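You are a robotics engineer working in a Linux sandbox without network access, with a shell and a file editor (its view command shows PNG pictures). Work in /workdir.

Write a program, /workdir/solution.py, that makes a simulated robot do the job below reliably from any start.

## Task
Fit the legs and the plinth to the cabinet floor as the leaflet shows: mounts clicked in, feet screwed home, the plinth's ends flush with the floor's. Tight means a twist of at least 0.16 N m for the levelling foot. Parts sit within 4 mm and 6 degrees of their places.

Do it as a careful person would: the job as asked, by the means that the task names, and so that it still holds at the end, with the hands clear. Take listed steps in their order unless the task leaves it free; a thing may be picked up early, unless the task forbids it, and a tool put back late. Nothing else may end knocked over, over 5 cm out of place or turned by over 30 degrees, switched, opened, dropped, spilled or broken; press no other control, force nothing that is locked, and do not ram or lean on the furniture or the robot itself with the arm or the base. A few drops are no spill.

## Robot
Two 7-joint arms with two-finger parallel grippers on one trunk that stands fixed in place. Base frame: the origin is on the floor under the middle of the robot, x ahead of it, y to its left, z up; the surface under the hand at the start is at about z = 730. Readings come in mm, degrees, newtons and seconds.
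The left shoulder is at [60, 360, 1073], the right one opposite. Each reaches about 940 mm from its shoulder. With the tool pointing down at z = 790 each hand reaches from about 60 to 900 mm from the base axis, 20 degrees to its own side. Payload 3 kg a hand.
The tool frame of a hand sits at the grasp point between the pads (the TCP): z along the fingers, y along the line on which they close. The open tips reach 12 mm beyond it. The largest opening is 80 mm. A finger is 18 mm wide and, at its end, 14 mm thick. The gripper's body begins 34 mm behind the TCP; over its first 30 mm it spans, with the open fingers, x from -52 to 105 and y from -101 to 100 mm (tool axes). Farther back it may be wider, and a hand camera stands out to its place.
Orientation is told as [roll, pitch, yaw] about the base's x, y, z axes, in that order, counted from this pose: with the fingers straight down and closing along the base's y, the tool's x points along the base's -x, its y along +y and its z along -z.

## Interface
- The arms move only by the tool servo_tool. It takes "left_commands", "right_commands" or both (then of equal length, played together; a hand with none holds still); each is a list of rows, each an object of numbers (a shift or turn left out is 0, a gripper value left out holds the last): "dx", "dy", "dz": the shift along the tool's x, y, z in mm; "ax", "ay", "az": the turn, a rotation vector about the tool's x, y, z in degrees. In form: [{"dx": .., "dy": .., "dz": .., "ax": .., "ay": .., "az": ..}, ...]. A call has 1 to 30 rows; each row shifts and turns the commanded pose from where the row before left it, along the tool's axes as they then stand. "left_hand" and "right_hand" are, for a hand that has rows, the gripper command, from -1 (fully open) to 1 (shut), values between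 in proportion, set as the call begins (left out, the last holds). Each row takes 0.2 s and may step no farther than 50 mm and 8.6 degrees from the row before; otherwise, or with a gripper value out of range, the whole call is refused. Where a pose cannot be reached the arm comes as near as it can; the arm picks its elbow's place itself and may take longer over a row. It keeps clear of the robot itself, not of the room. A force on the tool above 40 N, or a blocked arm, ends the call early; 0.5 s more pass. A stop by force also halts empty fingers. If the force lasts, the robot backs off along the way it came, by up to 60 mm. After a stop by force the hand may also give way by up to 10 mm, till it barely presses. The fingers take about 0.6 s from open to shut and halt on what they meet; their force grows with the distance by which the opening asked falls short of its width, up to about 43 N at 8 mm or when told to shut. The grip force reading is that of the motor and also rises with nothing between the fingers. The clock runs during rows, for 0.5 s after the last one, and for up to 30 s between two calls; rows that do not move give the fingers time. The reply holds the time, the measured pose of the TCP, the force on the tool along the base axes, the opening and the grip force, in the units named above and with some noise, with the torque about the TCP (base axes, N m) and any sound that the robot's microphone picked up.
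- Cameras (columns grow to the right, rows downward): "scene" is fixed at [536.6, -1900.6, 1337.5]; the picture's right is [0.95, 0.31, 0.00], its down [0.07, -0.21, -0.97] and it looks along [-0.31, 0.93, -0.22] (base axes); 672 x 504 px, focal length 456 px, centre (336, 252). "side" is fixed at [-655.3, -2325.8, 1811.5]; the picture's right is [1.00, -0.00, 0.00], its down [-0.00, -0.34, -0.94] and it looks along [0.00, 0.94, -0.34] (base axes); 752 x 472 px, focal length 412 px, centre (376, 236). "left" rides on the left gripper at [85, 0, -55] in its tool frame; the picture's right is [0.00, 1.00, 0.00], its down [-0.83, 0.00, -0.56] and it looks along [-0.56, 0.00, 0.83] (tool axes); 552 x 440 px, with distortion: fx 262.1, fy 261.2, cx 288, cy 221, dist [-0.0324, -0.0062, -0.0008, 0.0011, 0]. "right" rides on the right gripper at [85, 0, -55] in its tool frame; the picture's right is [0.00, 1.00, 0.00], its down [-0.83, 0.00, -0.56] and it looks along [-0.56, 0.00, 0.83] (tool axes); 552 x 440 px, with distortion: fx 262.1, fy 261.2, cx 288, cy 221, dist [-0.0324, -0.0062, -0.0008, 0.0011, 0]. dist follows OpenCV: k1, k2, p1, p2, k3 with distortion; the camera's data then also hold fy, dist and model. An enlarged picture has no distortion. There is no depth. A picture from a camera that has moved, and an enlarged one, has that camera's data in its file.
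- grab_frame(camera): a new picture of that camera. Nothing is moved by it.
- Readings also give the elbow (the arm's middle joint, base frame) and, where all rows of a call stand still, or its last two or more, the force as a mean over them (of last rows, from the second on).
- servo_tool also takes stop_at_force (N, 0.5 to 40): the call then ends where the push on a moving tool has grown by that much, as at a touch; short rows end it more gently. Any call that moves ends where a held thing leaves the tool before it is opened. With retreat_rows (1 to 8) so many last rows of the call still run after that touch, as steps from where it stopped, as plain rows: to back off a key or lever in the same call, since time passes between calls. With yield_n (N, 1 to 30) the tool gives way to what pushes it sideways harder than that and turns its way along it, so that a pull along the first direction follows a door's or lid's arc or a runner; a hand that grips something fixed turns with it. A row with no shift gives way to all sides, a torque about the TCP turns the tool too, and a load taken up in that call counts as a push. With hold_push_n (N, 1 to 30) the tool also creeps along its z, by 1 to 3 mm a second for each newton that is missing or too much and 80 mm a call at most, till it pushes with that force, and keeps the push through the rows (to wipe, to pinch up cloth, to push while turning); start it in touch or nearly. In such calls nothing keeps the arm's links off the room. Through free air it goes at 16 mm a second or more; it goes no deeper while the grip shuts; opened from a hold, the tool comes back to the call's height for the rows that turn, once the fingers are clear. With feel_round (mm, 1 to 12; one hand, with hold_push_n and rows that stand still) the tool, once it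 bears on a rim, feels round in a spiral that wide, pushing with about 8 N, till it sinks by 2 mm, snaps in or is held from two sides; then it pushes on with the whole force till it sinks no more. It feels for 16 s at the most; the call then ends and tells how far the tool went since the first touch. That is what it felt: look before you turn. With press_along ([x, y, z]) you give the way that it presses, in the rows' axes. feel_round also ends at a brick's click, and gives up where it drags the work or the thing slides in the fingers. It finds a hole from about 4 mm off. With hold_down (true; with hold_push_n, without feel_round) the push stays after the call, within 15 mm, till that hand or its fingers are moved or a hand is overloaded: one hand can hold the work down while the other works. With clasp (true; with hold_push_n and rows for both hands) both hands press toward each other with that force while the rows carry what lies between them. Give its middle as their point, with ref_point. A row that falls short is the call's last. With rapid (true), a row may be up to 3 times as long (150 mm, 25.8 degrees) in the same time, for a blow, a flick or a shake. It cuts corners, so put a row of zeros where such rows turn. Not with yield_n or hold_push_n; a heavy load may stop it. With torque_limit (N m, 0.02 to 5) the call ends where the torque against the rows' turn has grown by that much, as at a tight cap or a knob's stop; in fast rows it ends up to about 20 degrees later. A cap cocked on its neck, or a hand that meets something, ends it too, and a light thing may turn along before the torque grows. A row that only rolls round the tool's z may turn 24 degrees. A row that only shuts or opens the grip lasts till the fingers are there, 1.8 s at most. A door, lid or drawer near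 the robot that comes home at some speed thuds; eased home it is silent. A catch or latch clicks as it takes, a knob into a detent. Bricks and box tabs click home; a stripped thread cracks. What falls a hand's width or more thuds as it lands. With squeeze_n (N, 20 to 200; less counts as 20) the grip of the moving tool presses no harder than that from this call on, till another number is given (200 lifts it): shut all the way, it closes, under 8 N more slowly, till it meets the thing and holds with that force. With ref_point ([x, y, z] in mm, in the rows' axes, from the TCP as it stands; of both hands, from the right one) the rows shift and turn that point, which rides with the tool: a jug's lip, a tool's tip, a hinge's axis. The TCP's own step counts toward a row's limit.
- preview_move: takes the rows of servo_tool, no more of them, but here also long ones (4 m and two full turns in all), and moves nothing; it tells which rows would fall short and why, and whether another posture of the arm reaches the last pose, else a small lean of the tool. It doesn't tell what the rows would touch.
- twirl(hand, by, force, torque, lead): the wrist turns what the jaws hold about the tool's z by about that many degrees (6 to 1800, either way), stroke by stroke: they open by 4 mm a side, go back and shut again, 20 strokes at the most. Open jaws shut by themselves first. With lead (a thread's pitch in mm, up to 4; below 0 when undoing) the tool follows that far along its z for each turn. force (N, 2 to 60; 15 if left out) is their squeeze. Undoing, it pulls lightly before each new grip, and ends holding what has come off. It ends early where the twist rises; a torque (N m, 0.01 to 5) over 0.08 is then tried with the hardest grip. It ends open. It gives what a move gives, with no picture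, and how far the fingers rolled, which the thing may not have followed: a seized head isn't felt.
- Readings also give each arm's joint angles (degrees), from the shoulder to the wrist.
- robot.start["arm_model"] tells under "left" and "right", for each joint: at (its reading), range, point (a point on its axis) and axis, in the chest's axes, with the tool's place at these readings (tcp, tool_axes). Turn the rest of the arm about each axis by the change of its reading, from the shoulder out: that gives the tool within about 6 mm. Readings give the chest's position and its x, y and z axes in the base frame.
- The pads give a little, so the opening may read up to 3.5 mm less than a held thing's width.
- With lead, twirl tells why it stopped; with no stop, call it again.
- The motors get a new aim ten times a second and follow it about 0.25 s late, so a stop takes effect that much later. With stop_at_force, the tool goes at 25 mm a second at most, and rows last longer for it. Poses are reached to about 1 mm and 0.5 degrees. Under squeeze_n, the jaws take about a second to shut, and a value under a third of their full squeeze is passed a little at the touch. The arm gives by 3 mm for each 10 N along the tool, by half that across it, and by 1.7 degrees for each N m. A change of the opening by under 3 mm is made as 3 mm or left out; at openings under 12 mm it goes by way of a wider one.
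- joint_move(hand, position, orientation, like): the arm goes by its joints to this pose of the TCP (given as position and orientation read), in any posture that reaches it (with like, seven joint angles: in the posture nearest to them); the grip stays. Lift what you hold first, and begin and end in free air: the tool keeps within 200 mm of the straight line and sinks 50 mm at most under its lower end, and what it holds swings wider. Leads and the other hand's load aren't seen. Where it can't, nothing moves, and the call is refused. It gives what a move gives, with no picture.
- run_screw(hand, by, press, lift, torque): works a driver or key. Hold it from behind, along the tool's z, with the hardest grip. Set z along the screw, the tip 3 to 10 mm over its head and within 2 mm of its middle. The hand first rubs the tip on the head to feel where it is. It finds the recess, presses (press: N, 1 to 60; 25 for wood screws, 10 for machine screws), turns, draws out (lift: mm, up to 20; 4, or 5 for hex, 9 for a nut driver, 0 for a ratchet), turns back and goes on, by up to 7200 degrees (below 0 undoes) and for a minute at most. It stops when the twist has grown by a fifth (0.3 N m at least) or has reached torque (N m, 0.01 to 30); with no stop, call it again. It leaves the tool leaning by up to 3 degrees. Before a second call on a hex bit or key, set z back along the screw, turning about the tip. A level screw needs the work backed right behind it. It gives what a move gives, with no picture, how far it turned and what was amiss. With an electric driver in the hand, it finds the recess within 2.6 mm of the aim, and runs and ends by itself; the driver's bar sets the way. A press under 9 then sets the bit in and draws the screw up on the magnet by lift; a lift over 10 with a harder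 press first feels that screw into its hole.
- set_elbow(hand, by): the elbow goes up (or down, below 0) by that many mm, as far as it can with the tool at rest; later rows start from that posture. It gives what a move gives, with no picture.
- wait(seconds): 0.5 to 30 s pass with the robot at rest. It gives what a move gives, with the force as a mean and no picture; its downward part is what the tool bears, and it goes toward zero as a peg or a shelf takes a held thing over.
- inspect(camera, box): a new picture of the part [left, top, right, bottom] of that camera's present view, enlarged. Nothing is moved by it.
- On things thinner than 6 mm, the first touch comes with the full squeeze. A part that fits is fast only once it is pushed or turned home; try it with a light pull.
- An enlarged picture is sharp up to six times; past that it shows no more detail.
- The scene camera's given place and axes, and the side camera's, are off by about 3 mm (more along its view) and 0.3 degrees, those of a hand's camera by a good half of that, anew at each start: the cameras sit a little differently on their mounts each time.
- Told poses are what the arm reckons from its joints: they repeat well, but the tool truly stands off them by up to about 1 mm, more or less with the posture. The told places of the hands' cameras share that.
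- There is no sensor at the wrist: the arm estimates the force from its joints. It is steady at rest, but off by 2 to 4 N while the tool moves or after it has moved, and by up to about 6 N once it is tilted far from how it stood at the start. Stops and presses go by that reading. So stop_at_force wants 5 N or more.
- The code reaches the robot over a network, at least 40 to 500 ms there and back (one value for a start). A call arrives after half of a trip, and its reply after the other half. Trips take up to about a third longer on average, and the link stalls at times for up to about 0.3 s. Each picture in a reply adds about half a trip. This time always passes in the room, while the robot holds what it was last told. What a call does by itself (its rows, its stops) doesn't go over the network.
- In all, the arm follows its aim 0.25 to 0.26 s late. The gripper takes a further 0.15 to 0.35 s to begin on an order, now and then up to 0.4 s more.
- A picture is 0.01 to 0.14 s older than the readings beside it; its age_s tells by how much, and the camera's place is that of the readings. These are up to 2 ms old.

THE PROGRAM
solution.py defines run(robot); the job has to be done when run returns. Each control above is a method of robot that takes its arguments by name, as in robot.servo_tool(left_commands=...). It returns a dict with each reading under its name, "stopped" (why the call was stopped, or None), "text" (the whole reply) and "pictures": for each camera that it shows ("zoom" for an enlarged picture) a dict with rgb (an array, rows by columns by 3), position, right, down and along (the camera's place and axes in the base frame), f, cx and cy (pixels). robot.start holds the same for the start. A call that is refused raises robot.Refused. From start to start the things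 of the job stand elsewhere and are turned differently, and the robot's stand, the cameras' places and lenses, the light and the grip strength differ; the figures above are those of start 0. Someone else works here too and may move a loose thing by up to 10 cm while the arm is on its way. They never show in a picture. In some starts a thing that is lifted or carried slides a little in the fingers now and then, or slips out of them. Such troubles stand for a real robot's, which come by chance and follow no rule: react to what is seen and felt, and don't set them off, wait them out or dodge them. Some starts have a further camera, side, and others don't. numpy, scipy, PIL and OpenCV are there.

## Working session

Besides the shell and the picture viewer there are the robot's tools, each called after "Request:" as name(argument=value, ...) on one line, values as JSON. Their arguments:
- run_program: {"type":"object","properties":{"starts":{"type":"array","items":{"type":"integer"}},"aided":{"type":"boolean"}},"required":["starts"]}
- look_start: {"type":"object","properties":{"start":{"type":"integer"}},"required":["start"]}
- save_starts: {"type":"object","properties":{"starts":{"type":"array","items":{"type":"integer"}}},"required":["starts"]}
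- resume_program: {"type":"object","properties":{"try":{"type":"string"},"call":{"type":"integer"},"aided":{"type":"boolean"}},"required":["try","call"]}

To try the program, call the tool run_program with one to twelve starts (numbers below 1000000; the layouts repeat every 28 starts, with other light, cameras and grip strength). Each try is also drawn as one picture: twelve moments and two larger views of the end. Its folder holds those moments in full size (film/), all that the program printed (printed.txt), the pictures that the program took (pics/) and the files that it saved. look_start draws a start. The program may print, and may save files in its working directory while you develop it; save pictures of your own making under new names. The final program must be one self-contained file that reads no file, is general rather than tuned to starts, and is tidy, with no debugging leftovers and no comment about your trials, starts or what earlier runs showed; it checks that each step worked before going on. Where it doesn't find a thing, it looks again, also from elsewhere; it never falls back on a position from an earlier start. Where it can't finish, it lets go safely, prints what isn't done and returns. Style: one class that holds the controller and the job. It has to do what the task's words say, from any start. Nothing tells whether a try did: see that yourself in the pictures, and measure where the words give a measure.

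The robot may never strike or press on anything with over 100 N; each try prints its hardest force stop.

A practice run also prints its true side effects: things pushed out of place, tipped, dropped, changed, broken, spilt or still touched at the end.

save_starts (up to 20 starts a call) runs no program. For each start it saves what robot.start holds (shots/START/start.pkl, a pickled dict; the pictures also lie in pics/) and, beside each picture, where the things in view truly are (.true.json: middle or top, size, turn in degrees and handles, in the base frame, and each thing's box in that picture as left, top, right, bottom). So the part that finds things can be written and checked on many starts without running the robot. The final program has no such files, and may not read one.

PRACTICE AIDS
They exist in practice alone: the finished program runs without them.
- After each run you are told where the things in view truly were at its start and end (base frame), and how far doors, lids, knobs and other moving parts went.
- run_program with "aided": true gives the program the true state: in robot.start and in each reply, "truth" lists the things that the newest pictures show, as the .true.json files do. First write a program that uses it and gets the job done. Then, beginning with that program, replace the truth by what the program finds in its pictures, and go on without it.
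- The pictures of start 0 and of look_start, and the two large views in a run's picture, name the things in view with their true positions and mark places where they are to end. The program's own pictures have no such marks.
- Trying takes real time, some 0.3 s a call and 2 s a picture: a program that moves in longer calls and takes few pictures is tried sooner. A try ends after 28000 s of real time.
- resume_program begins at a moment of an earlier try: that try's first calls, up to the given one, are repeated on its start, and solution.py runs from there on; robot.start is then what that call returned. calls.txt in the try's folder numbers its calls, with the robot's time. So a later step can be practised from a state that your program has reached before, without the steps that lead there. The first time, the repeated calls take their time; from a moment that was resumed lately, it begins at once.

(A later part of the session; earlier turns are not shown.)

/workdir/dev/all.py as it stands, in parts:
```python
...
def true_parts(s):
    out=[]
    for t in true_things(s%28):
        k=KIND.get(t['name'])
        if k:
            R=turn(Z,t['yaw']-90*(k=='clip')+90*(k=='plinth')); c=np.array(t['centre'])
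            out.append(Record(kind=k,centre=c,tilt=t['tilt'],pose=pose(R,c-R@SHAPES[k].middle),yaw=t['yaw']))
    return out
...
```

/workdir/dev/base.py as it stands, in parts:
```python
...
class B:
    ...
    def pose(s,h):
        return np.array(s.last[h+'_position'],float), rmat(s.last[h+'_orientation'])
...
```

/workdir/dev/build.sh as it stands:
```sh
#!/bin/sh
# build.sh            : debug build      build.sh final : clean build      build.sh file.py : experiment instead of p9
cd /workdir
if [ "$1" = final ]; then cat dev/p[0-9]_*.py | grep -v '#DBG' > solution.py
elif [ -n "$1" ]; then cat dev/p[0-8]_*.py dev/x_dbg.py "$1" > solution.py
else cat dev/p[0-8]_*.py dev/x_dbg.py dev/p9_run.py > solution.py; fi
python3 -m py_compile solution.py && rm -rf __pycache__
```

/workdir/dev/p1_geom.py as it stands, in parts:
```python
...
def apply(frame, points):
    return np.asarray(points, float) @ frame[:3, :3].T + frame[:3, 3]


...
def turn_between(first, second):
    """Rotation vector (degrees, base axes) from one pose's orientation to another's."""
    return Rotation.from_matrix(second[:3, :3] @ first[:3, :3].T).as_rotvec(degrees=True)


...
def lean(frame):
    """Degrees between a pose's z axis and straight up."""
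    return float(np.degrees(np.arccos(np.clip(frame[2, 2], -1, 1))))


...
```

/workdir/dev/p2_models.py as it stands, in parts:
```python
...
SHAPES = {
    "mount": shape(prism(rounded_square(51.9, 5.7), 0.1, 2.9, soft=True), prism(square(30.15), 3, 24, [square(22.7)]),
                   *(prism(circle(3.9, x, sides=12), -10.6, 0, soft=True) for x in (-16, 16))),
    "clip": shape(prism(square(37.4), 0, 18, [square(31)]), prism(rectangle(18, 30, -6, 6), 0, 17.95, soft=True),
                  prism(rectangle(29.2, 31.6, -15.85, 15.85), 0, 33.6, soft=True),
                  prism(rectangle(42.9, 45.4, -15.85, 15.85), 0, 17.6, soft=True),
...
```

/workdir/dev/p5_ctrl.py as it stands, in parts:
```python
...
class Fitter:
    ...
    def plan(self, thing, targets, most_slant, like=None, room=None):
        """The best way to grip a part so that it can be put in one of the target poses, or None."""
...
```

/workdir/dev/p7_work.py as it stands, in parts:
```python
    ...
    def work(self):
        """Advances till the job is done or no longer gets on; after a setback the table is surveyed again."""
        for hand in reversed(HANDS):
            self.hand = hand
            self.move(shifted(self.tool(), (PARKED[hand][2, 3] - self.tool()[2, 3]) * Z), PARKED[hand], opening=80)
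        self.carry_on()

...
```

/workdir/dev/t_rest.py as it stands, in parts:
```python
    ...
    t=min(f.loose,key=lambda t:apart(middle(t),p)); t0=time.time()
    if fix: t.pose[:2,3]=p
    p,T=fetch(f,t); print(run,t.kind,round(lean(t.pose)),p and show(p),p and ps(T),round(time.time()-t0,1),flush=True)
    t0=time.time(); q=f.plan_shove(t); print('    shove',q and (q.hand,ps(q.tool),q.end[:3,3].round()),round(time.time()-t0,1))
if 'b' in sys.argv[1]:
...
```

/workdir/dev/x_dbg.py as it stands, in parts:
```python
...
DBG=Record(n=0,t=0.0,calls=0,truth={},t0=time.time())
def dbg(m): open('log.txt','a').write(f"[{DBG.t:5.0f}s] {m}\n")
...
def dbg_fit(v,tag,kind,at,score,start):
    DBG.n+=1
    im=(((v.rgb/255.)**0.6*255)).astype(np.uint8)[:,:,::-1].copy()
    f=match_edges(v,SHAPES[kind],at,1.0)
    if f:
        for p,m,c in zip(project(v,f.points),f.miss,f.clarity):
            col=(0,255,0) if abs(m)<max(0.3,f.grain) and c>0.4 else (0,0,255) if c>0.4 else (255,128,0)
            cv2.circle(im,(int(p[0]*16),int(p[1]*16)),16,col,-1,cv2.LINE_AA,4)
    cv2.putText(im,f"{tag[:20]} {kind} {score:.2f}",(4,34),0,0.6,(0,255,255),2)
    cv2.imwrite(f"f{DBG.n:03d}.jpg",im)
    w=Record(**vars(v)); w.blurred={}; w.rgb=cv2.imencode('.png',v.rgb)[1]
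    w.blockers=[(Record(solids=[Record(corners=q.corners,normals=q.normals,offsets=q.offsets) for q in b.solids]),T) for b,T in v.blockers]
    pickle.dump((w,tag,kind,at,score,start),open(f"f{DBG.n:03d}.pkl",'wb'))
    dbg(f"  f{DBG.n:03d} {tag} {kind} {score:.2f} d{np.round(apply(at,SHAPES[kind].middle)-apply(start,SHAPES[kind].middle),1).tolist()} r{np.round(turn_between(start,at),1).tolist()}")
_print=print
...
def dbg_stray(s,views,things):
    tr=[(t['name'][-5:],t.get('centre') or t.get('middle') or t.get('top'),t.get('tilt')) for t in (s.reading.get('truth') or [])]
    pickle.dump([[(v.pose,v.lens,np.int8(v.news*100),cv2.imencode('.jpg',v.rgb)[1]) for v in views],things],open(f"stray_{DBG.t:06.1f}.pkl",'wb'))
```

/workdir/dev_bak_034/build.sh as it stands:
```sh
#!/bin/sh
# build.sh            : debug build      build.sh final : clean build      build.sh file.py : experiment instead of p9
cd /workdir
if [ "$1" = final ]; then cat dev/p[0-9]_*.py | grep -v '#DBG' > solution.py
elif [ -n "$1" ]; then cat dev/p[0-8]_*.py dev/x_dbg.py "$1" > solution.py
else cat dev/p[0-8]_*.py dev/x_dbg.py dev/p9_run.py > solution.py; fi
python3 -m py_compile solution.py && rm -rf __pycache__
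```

```bash
cd /workdir; python3 - <<'E'
s=open('/workdir/dev/t_rest.py').read()
s=s.replace("    if fix: t.pose[:2,3]=p\n","    if fix: t.pose[:2,3]=p\n    f.stand=f.plinth.pose=[x for x in true_parts(int(run.split('start')[1])) if x.kind=='plinth'][0].pose\n")
open('/workdir/dev/t_rest.py','w').write(s)
E
python3 dev/t_rest.py a | cut -c1-150 | head -8
cat > dev/e_drop.py <<'E'

class Dropper(Fitter):
    """practice only: lets parts go at random moments of a carry"""
    P = 0.3
    def take(self, plan):
        self.drop_in = None
        super().take(plan)
        if not hasattr(self, 'rng'):
            self.rng = np.random.default_rng(int(self.robot.start['pictures']['left']['rgb'].sum()) % 100000)
        if plan.thing.kind != 'plinth' and self.rng.random() < self.P and getattr(self, 'drops', 0) < 5:
            self.drop_in = self.rng.uniform(0.2, 7)
    def servo(self, poses, opening=None, touching=False, **o):
        if self.held and self.held.hand == self.hand and getattr(self, 'drop_in', None) is not None and not touching and not o and self.held.stack is None:
            n = len(poses) - 1
            if n * 0.2 > self.drop_in:
                k = min(int(self.drop_in / 0.2), n - 1); self.drop_in = None; self.drops = getattr(self, 'drops', 0) + 1
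                if k: super().servo(poses[:k + 1])
                super().servo(poses[k:k + 5], 80); super().servo([self.aim[self.hand]] * 4, 80)
                dbg(f"DROP {self.held.kind} at {np.round(poses[k][:3, 3])}"); self.held = None
                raise RuntimeError("dropped")
            self.drop_in -= n * 0.2 + 0.5
        return super().servo(poses, opening, touching, **o)

def run(robot):
    Dropper(robot).work()
E
python3 - <<'E'
s=open('/workdir/dev/x_dbg.py').read()
a=s.index("    tr=[(t['name'][-5:]"); b=s.index("    pickle.dump([[(v.pose")
s=s[:a]+s[b:]
s=s.replace('''    DBG.n+=1
''','''    DBG.n+=1
    tr=''
    if tag in('study','examine','examine-all') and DBG.truth:
        c=apply(at,SHAPES[kind].middle); t=min(DBG.truth,key=lambda t:np.linalg.norm(np.array(t['centre'])-c))
        tr=f" at {np.round(c).tolist()} l{lean(at):.0f} true {t['name'][-5:]} {np.round(np.array(t['centre'])-c).tolist()} l{t.get('tilt')}" if tag=='study' or lean(at)>5 else ''
''').replace("r{np.round(turn_between(start,at),1).tolist()}\")","r{np.round(turn_between(start,at),1).tolist()}{tr}\")")
s+='''
_make_view=make_view
class Spy:
    def __init__(s,r): s.r=r
    def __getattr__(s,n):
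        f=getattr(s.r,n)
        if n not in('inspect','grab_frame'): return f
        def g(**k):
            o=f(**k); t=o.get('truth')
            if isinstance(t,dict): t=t.get('things')
            DBG.truth=[x for x in (t or []) if isinstance(x,dict) and 'centre' in x] or DBG.truth
            return o
        return g
'''
open('/workdir/dev/x_dbg.py','w').write(s)
E
sed -i 's/Dropper(robot).work()/Dropper(Spy(robot)).work()/' dev/e_drop.py; dev/build.sh dev/e_drop.py; grep -n "truth" dev/base.py dev/e*.py | head -5
```

```text
034_start8 foot 0 left w46 o60 yaw 164 tilt [-10. -36.   0.] at [882.  40. 763.] cost 8.4 [332.  84. 743.] yaw 88.9 lean 0.0 0.7
    shove ('left', '[880.9  46.3 780.2] yaw 9.2 lean 135.0', array([881.,  74., 765.])) 0.7
034_start8 foot 0 left w46 o60 yaw 164 tilt [ -8. -29.   0.] at [872.  43. 756.] cost 10.7 [446.  40. 743.] yaw 88.9 lean 0.0 0.7
    shove None 1.1
034_start12 foot 0 right w46 o60 yaw 13 tilt [  7. -29.   0.] at [ 901. -134.  757.] cost 9.4 [396.   8. 743.] yaw 58.3 lean 0.0 0.7
    shove ('right', '[ 901.5 -137.   776.7] yaw -150.0 lean 150.0', array([ 877., -151.,  762.])) 0.5
034_start12 foot 0 right w46 o60 yaw 13 tilt [  7. -29.   0.] at [ 901. -134.  757.] cost 9.1 [396.  10. 743.] yaw 88.3 lean 0.0 0.7
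    shove ('right', '[ 901.8 -137.9  776.7] yaw -180.0 lean 150.0', array([ 878., -152.,  762.])) 0.5
dev/base.py:45:        q=dict(p); q['truth']=r.get('truth') if r else None
```

```bash
cd /workdir; wc -l dev/p*.py; ls dev runs | head -150
```

```text
   306 dev/p1_geom.py
    96 dev/p2_models.py
   241 dev/p3_find.py
   170 dev/p4_plan.py
   918 dev/p5_ctrl.py
   112 dev/p6_plinth.py
    49 dev/p7_work.py
     4 dev/p9_run.py
  1896 total
dev:
all.py
base.py
build.sh
e1.py
e10.py
e11.py
e12.py
e13.py
e14.py
e2.py
e3.py
e4.py
e5.py
e6.py
e7.py
e8.py
e9.py
e_drop.py
ed.py
lg.sh
mt.py
old_p5_v1.txt
old_p5_v2.txt
p1_geom.py
p2_models.py
p3_find.py
p4_plan.py
p5_ctrl.py
p6_plinth.py
p7_work.py
p9_run.py
par.sh
res.sh
sv.py
t_fit.py
t_leg.py
t_rest.py
t_stray.py
tp.py
truth.py
vt.py
x_common.py
x_dbg.py

runs:
003_start0
004_start0
005_start0
006_start0
007_start0
008_start0
009_start0
010_start0
011_start0
012_start0
013_start0
014_start1
014_start14
014_start15
014_start19
014_start20
014_start25
014_start3
014_start5
015_start0
016_start0
016_start20
016_start25
017_start20
018_start0
018_start1
018_start20
018_start25
019_start0
020_start0
021_start0
022_start0
023_start0
024_start0
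025_start0
026_start0
027_start20
028_start20
029_start0
030_start0
031_start25
032_start0
032_start1
032_start12
032_start14
032_start15
032_start19
032_start2
032_start21
032_start25
032_start3
032_start5
032_start9
033_start15
034_start0
034_start10
034_start12
034_start14
034_start2
034_start3
034_start4
034_start6
034_start7
034_start8
```

```bash
cd /workdir; cat dev/p1_geom.py dev/p2_models.py; cat dev/build.sh; cat dev/e_drop.py
```

```text
"""Fits leg mounts, plinth clips, legs, levelling feet and the plinth to a cabinet floor.

Lengths are in mm and poses are 4x4 matrices in the robot's base frame.
"""
from functools import lru_cache
from itertools import islice, product
from types import SimpleNamespace as Record

import cv2
import numpy as np
from scipy import ndimage
from scipy.spatial.transform import Rotation

X, Y, Z = np.eye(3)


# ---------------------------------------------------------------- poses

def turn(axis, degrees):
    return cv2.Rodrigues(np.radians(degrees) * np.asarray(axis, float))[0]


def pose(rotation=np.eye(3), position=(0, 0, 0)):
    out = np.eye(4)
    out[:3, :3], out[:3, 3] = rotation, position
    return out


def inverse(frame):
    return pose(frame[:3, :3].T, -frame[:3, :3].T @ frame[:3, 3])


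def apply(frame, points):
    return np.asarray(points, float) @ frame[:3, :3].T + frame[:3, 3]


def shifted(frame, by):
    return pose(frame[:3, :3], frame[:3, 3] + by)


def turned(frame, rotation, about):
    """A pose turned, in the axes that it is given in, about one of its own points."""
    return pose(rotation @ frame[:3, :3], apply(frame, about) - rotation @ frame[:3, :3] @ about)


def unit(vector):
    return vector / np.maximum(np.linalg.norm(vector, axis=-1, keepdims=True), 1e-9)


def turn_between(first, second):
    """Rotation vector (degrees, base axes) from one pose's orientation to another's."""
    return Rotation.from_matrix(second[:3, :3] @ first[:3, :3].T).as_rotvec(degrees=True)


def distance(first, second):
    return float(np.linalg.norm(first[:3, 3] - second[:3, 3]))


def angle(first, second):
    return float(np.degrees(np.arccos(np.clip(((first[:3, :3] * second[:3, :3]).sum() - 1) / 2, -1, 1))))


def lean(frame):
    """Degrees between a pose's z axis and straight up."""
    return float(np.degrees(np.arccos(np.clip(frame[2, 2], -1, 1))))


def heading(vector):
    return float(np.degrees(np.arctan2(vector[1], vector[0])))


def wrapped(degrees, period=360):
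    return (degrees + period / 2) % period - period / 2


# ---------------------------------------------------------------- shapes

def circle(radius, x=0.0, y=0.0, sides=32):
    angles = np.arange(sides) * 2 * np.pi / sides
    return np.c_[x + radius * np.cos(angles), y + radius * np.sin(angles)]


def rectangle(x0, x1, y0, y1):
    return np.array([[x0, y0], [x1, y0], [x1, y1], [x0, y1]], float)


def square(side):
    return rectangle(-side / 2, side / 2, -side / 2, side / 2)


def rounded_square(side, radius):
    angles = np.radians(np.linspace(0, 90, 5))
    corner = side / 2 - radius + radius * np.c_[np.cos(angles), np.sin(angles)]
    return np.vstack([corner @ turn(Z, 90 * k)[:2, :2].T for k in range(4)])


def prism(outline, bottom, top, holes=(), soft=False):
    """An upright convex prism with holes in its top. Soft edges only count as outlines."""
    along = unit(np.roll(outline, -1, 0) - outline)
    walls = np.c_[along[:, 1], -along[:, 0], np.zeros(len(outline))]
    lower, upper = (np.c_[outline, np.full(len(outline), z)] for z in (bottom, top))
    edges = []
    for i in range(len(outline)):
        j = (i + 1) % len(outline)
        edges.append((upper[i], upper[j], Z, walls[i], soft))
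        edges.append((lower[i], lower[j], -Z, walls[i], True))
        edges.append((lower[j], upper[j], walls[i], walls[j], soft or len(outline) > 4))
    for hole in holes:
        rim = np.c_[hole, np.full(len(hole), top)]
        for a, b in zip(rim, np.roll(rim, -1, 0)):
            edges.append((a, b, Z, np.cross(Z, unit(b - a)), soft))
    offsets = np.r_[(walls * lower).sum(1), top, -bottom]
    return Record(corners=np.vstack([lower, upper]), normals=np.vstack([walls, Z, -Z]), offsets=offsets, edges=edges)


def rod(radius, x, bottom, top):
    """An upright cylinder of which only the sides count as edges."""
    solid = prism(circle(radius, x, sides=16), bottom, top)
    solid.edges = solid.edges[2::3]
    return solid


def shape(*solids, spacing=2.0, most=100):
    """Solids joined to one body, with points along its edges for matching and over its skin for clearance."""
    rows, skin = [], []
    for solid in solids:
        for a, b, face, other, outline_only in solid.edges:
            count = int(np.clip(np.linalg.norm(b - a) / spacing + 0.37, 1, most))
            for share in (np.arange(count) + 0.5) / count:
                rows.append(np.r_[a + share * (b - a), unit(b - a), face, other, outline_only])
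        skin.append(solid.corners)
    rows = np.array(rows)
    skin = np.vstack(skin + [rows[:, :3]])
    skin = skin[np.unique(np.round(skin / 4), axis=0, return_index=True)[1]]
    corners = np.vstack([solid.corners for solid in solids])
    return Record(solids=solids, points=rows[:, :3], tangents=rows[:, 3:6], faces=rows[:, 6:9], others=rows[:, 9:12],
                  outline_only=rows[:, 12] > 0, skin=skin, corners=corners,
                  middle=(corners.min(0) + corners.max(0)) / 2)


def hidden(solids, points, eye, grow=-0.1):
    """Which points lie behind or inside the solids, seen from the eye."""
    out = np.zeros(len(points), bool)
    for solid in solids:
        outside = points @ solid.normals.T - (solid.offsets + grow)
        rate = (eye - points) @ solid.normals.T
        crossing = -outside / np.where(np.abs(rate) < 1e-9, 1e-9, rate)
        enters = np.where(rate < -1e-9, crossing, 0).max(1).clip(0)
        leaves = np.where(rate < -1e-9, 1, crossing).min(1).clip(None, 1)
        out |= enters < leaves
    return out


# ---------------------------------------------------------------- pictures

def make_view(picture):
    """A picture without distortion, its camera's pose (x right, y down, z along) and what stands in front of it."""
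    axes = Rotation.from_matrix(np.c_[picture["right"], picture["down"], picture["along"]]).as_matrix()
    lens = np.array([[picture["f"], 0, picture["cx"] - 0.5], [0, picture.get("fy", picture["f"]), picture["cy"] - 0.5], Z])
    rgb = np.asarray(picture["rgb"])
    size = rgb.shape[1::-1]
    if np.any(picture.get("dist", 0)):
        maps = cv2.initUndistortRectifyMap(lens, np.array(picture["dist"], float), None, lens, size, cv2.CV_32FC1)
        rgb = cv2.remap(rgb, *maps, cv2.INTER_CUBIC, borderMode=cv2.BORDER_REPLICATE)
    return Record(rgb=rgb, pose=pose(axes, picture["position"]), lens=lens, size=np.array(size), blurred={}, blockers=[])


def project(view, points):
    local = apply(inverse(view.pose), np.atleast_2d(points))
    return (local[:, :2] / np.maximum(local[:, 2:], 1.0)).clip(-3, 3) * np.diag(view.lens)[:2] + view.lens[:2, 2]


def in_picture(view, pixels, border=2):
    return ((pixels >= border) & (pixels <= view.size - 1 - border)).all(1)


def blocked(view, points):
    out = np.zeros(len(points), bool)
    for body, at in view.blockers:
        back = inverse(at)
        out |= hidden(body.solids, apply(back, points), apply(back, view.pose[:3, 3]), grow=0.6)
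    return out


def log_image(view, step=1):
    if step not in view.blurred:
        view.blurred[step] = np.log(cv2.GaussianBlur(view.rgb.astype(np.float32), (0, 0), 0.8 * step) + 14)
    return view.blurred[step]


def sample(image, pixels):
    return cv2.remap(image, pixels.astype(np.float32), None, cv2.INTER_LINEAR, borderMode=cv2.BORDER_REPLICATE)


def edge_marks(image, faint):
    """An image's edges as the cosine and sine of twice their direction, so that crossing edges cancel."""
    gx, gy = cv2.Sobel(image, -1, 0, 1), cv2.Sobel(image, -1, 1, 0)
    xx, yy, xy = (cv2.GaussianBlur(cv2.transform(item, np.ones((1, 3))), (0, 0), 0.7) for item in (gx * gx, gy * gy, gx * gy))
    return np.stack([yy - xx, -2 * xy]) / (cv2.dilate(xx + yy, np.ones((3, 3))) + faint)


def visible_edges(view, body, at):
    """The indices of the body's edge points that the picture should show."""
    eye = apply(inverse(at), view.pose[:3, 3])
    facing, other = (((eye - body.points) * normals).sum(1) > 0 for normals in (body.faces, body.others))
    index = np.flatnonzero(np.where(body.outline_only, facing ^ other, facing | other))
    index = index[in_picture(view, project(view, apply(at, body.points[index])), 3)]
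    index = index[~hidden(body.solids, body.points[index], eye)]
    return index[~blocked(view, apply(at, body.points[index]))]


def slides(view, body, starts, spread):
    """The starts, shifted to where the picture matches their edges, best first. Spread: covariance of the shift."""
    shown = body.points[visible_edges(view, body, starts[0])]
    if len(shown) < 3:
        return starts
    centre = apply(starts[0], shown.mean(0))
    rates = (project(view, centre + np.eye(3)) - project(view, centre)).T
    step = int(np.clip(0.7 * np.linalg.norm(rates, 2) + 0.5, 1, 4))
    lateral = rates @ spread @ rates.T / step ** 2
    reach = int(min(3.5 * np.sqrt(lateral.diagonal().max()) + 1, 45))
    offsets = np.mgrid[-reach:reach + 1, -reach:reach + 1][::-1].transpose(1, 2, 0)
    likely = np.exp(-0.01 * (offsets @ np.linalg.inv(lateral) * offsets).sum(2))
    marks = np.pad(edge_marks(log_image(view, step)[::step, ::step].copy(), 0.04), ((0, 0), (reach,) * 2, (reach,) * 2))
    windows = np.lib.stride_tricks.sliding_window_view(marks, likely.shape, (1, 2))
    ray, found = unit(centre - view.pose[:3, 3]), [(0, starts[0])]
    deeper = 1.5 * ray / np.sqrt(ray @ np.linalg.solve(spread, ray))
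    for start in (shifted(start, k * deeper) for start in starts for k in ((0, 1, -1) if deeper @ ray > 3 else (0,))):
        index = visible_edges(view, body, start)[::2]
        points = apply(start, body.points[index])
        pixels = project(view, points)
        along = project(view, points + 0.1 * body.tangents[index] @ start[:3, :3].T) - pixels
        doubled = 2 * np.arctan2(along[:, 0], along[:, 1])
        columns, rows = np.int32(pixels / step).T
        merit = np.einsum("ij,ijkl->kl", np.float32([np.cos(doubled), np.sin(doubled)]), windows[:, rows, columns])
        merit = merit * likely / (len(index) + 20)
        peaks = (merit == ndimage.maximum_filter(merit, 5)) & (merit > 0.75 * merit.max())
        found += [(value, shifted(start, spread @ rates.T @ np.linalg.solve(lateral, offset) / step))
                  for value, offset in zip(merit[peaks], offsets[peaks])]
    return [start for _, start in sorted(found, key=lambda each: -each[0])]


def match_edges(view, body, at, reach):
    """For the body's visible edge points: how far (mm, across the edge) the picture shows an edge, and how clearly."""
    index = visible_edges(view, body, at)
    if len(index) < 3:
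        return None
    points, tangents = apply(at, body.points[index]), body.tangents[index] @ at[:3, :3].T
    across = unit(np.cross(points - view.pose[:3, 3], tangents))
    pixels = project(view, points)
    along = unit(project(view, points + 0.1 * tangents) - pixels)
    normal = along[:, ::-1] * [1, -1]
    scale = ((project(view, points + 0.1 * across) - pixels) * normal).sum(1) / 0.1
    normal, scale = normal * np.sign(scale)[:, None], np.abs(scale).clip(1e-3)
    span = max(reach * np.median(scale), 2.0)
    step = 1 if span < 12 else 2 if span < 26 else 4
    offsets = np.arange(-int(span / step) - 3, int(span / step) + 4) * step
    lines = pixels[:, None] + offsets[None, :, None] * normal[:, None]
    profile = sum(sample(log_image(view, step), lines + k * step * along[:, None]) for k in (-1.5, 0, 1.5)) / 3
    slope = np.linalg.norm(profile[:, 2:] - profile[:, :-2], axis=2) / np.sqrt(3)
    before, here, after = slope[:, :-2], slope[:, 1:-1], slope[:, 2:]
    merit = (here >= before) * (here >= after) * here / (here + 0.12) * np.exp(-(offsets[2:-2] / span) ** 2)
    rows, best = np.arange(len(index)), merit.argmax(1)
    before, here, after = before[rows, best], here[rows, best], after[rows, best]
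    peak = offsets[2:-2][best] + step * (0.5 * (after - before) / np.maximum(2 * here - before - after, 1e-6)).clip(-1, 1)
    return Record(index=index, points=points, across=across, miss=peak / scale, grain=1 / np.median(scale),
                  clarity=here ** 2 / (here ** 2 + 0.045 ** 2) * (merit[rows, best] > 0))


def edge_terms(found, about, reach):
    """Rows, residuals and robust weights of the least squares problem for a small turn about a point and a shift."""
    rows = np.c_[np.cross(found.points - about, found.across) * np.pi / 180, found.across]
    spread = max(reach / 3, 0.6 * found.grain)
    weight = found.clarity / (1 + (found.miss / spread) ** 2) ** 2 / max(spread, 0.3) ** 2
    return rows, found.miss, weight


def fit_pose(views, body, start, slack, reaches=(4, 3, 2, 2, 1.2, 0.8, 0.6), axes=np.eye(3)):
    """Moves a body till its edges lie on the pictures'. Slack: expected error of the start about and along the axes."""
    at, about = start, apply(start, body.middle)
    both = np.kron(np.eye(2), axes)
    prior = both @ np.diag(1 / np.square(slack)) @ both.T
    for reach in reaches:
        centre = apply(at, body.middle)
        matrix, vector = prior.copy(), -prior @ np.r_[turn_between(start, at), centre - about]
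        for view in views:
            found = match_edges(view, body, at, reach)
            if found:
                rows, miss, weight = edge_terms(found, centre, reach)
                matrix += (rows.T * weight) @ rows
                vector += (rows.T * weight) @ miss
        step = np.linalg.solve(matrix, vector)
        rotation = Rotation.from_rotvec(step[:3], degrees=True).as_matrix() @ at[:3, :3]
        at = pose(rotation, centre + step[3:] - rotation @ body.middle)
    return at


def edge_score(views, body, at, within=0.6):
    """The share of the body's visible edges that the pictures confirm."""
    marks = []
    for view in views:
        found = match_edges(view, body, at, 1.5 * within)
        if found:
            marks.append(found.clarity * np.exp(-(found.miss / max(within, found.grain)) ** 2))
    marks = np.concatenate(marks or [[]])
    return float(marks.sum() / max(len(marks), 25))


# ---------------------------------------------------------------- the things and the hand

TABLE = 730.0
FLOOR_TOP = TABLE + 26
SEATS = [(55, -112), (55, 112), (-40, -112), (-40, 112)]
FRONT = (2, 3)
NEEDED = {"mount": 4, "clip": 2, "leg": 4, "foot": 4}
PLATE, LEG_LENGTH, CHANNEL = 3.0, 77.5, 37.2

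SHAPES = {
    "mount": shape(prism(rounded_square(51.9, 5.7), 0.1, 2.9, soft=True), prism(square(30.15), 3, 24, [square(22.7)]),
                   *(prism(circle(3.9, x, sides=12), -10.6, 0, soft=True) for x in (-16, 16))),
    "clip": shape(prism(square(37.4), 0, 18, [square(31)]), prism(rectangle(18, 30, -6, 6), 0, 17.95, soft=True),
                  prism(rectangle(29.2, 31.6, -15.85, 15.85), 0, 33.6, soft=True),
                  prism(rectangle(42.9, 45.4, -15.85, 15.85), 0, 17.6, soft=True),
                  prism(rectangle(31, 43.5, -15.8, 15.8), 0, 3.1, soft=True)),
    "leg": shape(prism(rounded_square(22.1, 1.0), 0, 20.8, soft=True),
                 prism(circle(14.55), 20.8, LEG_LENGTH, [circle(10.28)]), spacing=1.4),
    "foot": shape(prism(circle(22.9, sides=48), 0, 15.7), prism(circle(8.8, sides=16), -13, 0, soft=True)),
    "floor": shape(prism(rectangle(-90, 90, -150, 150), -8, 0,
                         [circle(4.25, x, y + dy, 24) for x, y in SEATS for dy in (-16, 16)], soft=True), spacing=4),
    "plinth": shape(prism(rectangle(-5, 5, -150, 150), 0, 85), spacing=4),
    "stand": shape(prism(rectangle(-5, 5, -150, 150), 0, 85),
                   *(prism(rectangle(x, x + 12.5, -100.5, 100.5), -6, 14.5) for x in (-18, 5.5)), spacing=1.3, most=40),
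    "mount board": shape(prism(rectangle(-80, 80, -85, 85), 0, 18), spacing=5),
    "leg board": shape(prism(rectangle(-130, 130, -75, 75), 0, 20), spacing=5),
    "leaflet": shape(prism(rectangle(0, 340, -210, 210), -1, 0, soft=True), spacing=6),
}
JIG = shape(prism(rectangle(-104, 104, -164, 164), -26, -5), spacing=50)
PEGS = shape(rod(3.9, -16, -9.5, -3), rod(3.9, 16, -9.5, -3), spacing=0.4)
RAILS = shape(prism(rectangle(-20, 20, -102, 102), -6, 16), spacing=50)

# The share of a thing's edges that a close picture has to confirm for it to count as seen, and as seen for sure.
SEEN = {"mount": 0.5, "clip": 0.55, "leg": 0.5, "foot": 0.4, "floor": 0.6, "plinth": 0.5}
SURE = {"mount": 0.7, "clip": 0.75, "leg": 0.65, "foot": 0.6, "floor": 0.8, "plinth": 0.7}

# How each thing may lie: its turn from upright, the yaw after which it looks the same, the steps to try and a weight.
RESTS = {
    "mount": [(turn(X, 0), 90, 10, 1), (turn(X, 27), 360, 15, 0.95), (turn(X, 118), 360, 15, 0.85),
              (turn(Y, 118), 360, 15, 0.85), (turn(X, 180), 90, 15, 0.85)],
    "clip": [(turn(X, 0), 360, 10, 1), (turn(X, 90), 360, 15, 0.85), (turn(X, -90), 360, 15, 0.85),
             (turn(Y, 90), 360, 15, 0.85), (turn(Y, -90), 360, 15, 0.85), (turn(Y, 131), 360, 15, 0.85),
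             (turn(Y, -162), 360, 15, 0.85)],
    "leg": [(turn(X, 0), 90, 90, 1), (turn(X, 90), 360, 10, 0.95), (turn(X, 180), 90, 30, 0.85)],
    "foot": [(turn(X, 0), 360, 360, 1), (turn(X, 39), 360, 20, 0.95), (turn(X, 90), 360, 15, 0.85),
             (turn(X, 180), 360, 360, 0.85)],
    "floor": [(turn(X, 0), 360, 2, 1)],
    "stand": [(turn(X, 0), 180, 1, 1)],
    "mount board": [(turn(X, 0), 180, 2, 1)],
    "leg board": [(turn(X, 0), 180, 2, 1)],
    "leaflet": [(turn(Z, -25) @ turn(Y, -57), 50, 1, 1)],
}

DOWN = np.diag([-1.0, 1.0, -1.0])
CAMERA = pose(np.c_[Y, [-0.8269, 0, -0.5624], [-0.5624, 0, 0.8269]], [85, 0, -55])
HANDS = ("left", "right")
ROW_KEYS = ("dx", "dy", "dz", "ax", "ay", "az")
SIDE = {"left": 1, "right": -1}
OTHER = {"left": "right", "right": "left"}


def finger_boxes(gap):
    """The fingers in the tool's frame, as rows of x0, x1, y0, y1, z0, z1."""
    half = gap / 2
    boxes = np.array([[-9, 9, half, half + 14, -6, 12], [-10, 10, half + 7, half + 21, -16, -6],
                      [-11, 11, half + 11, half + 27, -34, -16]])
    return np.vstack([boxes, boxes[:, [0, 1, 3, 2, 4, 5]] * [1, 1, -1, -1, 1, 1]])


PALM_BOXES = np.array([[-19, 19, -103, 103, -70, -34], [-28, 28, -103, 103, -150, -70], [-54, -19, -18, 18, -84, -45],
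                       [72, 110, -15, 15, -85, -47], [19, 80, -8, 8, -100, -70]], float)


def box_body(boxes):
    return Record(solids=[prism(rectangle(*box[:4]), *box[4:]) for box in boxes])


def tool_pose(position, yaw=0.0, tilt=(0, 0, 0)):
    """The tool pointing down, turned by yaw and then leant by a level rotation vector."""
    return pose(turn(tilt, 1) @ turn(Z, yaw) @ DOWN, position)


def yaw_and_tilt(tool):
    x, y, z = tool[:3, 2]
    tilt = unit(np.array([y, -x, 0])) * np.degrees(np.arctan2(np.hypot(x, y), -z))
    return heading(turn(tilt, -1) @ -tool[:3, 0]), tilt


def viewpoint(target, away, slope, bearing, facing_back=False):
    """The tool pose whose camera looks at a point from that far, down that slope and along that bearing."""
    pitch = 55.8 - slope if not facing_back else 124.2 - slope
    tool = tool_pose((0, 0, 0), bearing + 180 * facing_back, -pitch * turn(Z, bearing) @ Y)
    camera = tool @ CAMERA
    return shifted(tool, target - away * camera[:3, 2] - camera[:3, 3])
#!/bin/sh
# build.sh            : debug build      build.sh final : clean build      build.sh file.py : experiment instead of p9
cd /workdir
if [ "$1" = final ]; then cat dev/p[0-9]_*.py | grep -v '#DBG' > solution.py
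elif [ -n "$1" ]; then cat dev/p[0-8]_*.py dev/x_dbg.py "$1" > solution.py
else cat dev/p[0-8]_*.py dev/x_dbg.py dev/p9_run.py > solution.py; fi
python3 -m py_compile solution.py && rm -rf __pycache__

class Dropper(Fitter):
    """practice only: lets parts go at random moments of a carry"""
    P = 0.3
    def take(self, plan):
        self.drop_in = None
        super().take(plan)
        if not hasattr(self, 'rng'):
            self.rng = np.random.default_rng(int(self.robot.start['pictures']['left']['rgb'].sum()) % 100000)
        if plan.thing.kind != 'plinth' and self.rng.random() < self.P and getattr(self, 'drops', 0) < 5:
            self.drop_in = self.rng.uniform(0.2, 7)
    def servo(self, poses, opening=None, touching=False, **o):
        if self.held and self.held.hand == self.hand and getattr(self, 'drop_in', None) is not None and not touching and not o and self.held.stack is None:
            n = len(poses) - 1
            if n * 0.2 > self.drop_in:
                k = min(int(self.drop_in / 0.2), n - 1); self.drop_in = None; self.drops = getattr(self, 'drops', 0) + 1
                if k: super().servo(poses[:k + 1])
                super().servo(poses[k:k + 5], 80); super().servo([self.aim[self.hand]] * 4, 80)
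                dbg(f"DROP {self.held.kind} at {np.round(poses[k][:3, 3])}"); self.held = None
                raise RuntimeError("dropped")
            self.drop_in -= n * 0.2 + 0.5
        return super().servo(poses, opening, touching, **o)

def run(robot):
    Dropper(Spy(robot)).work()
```

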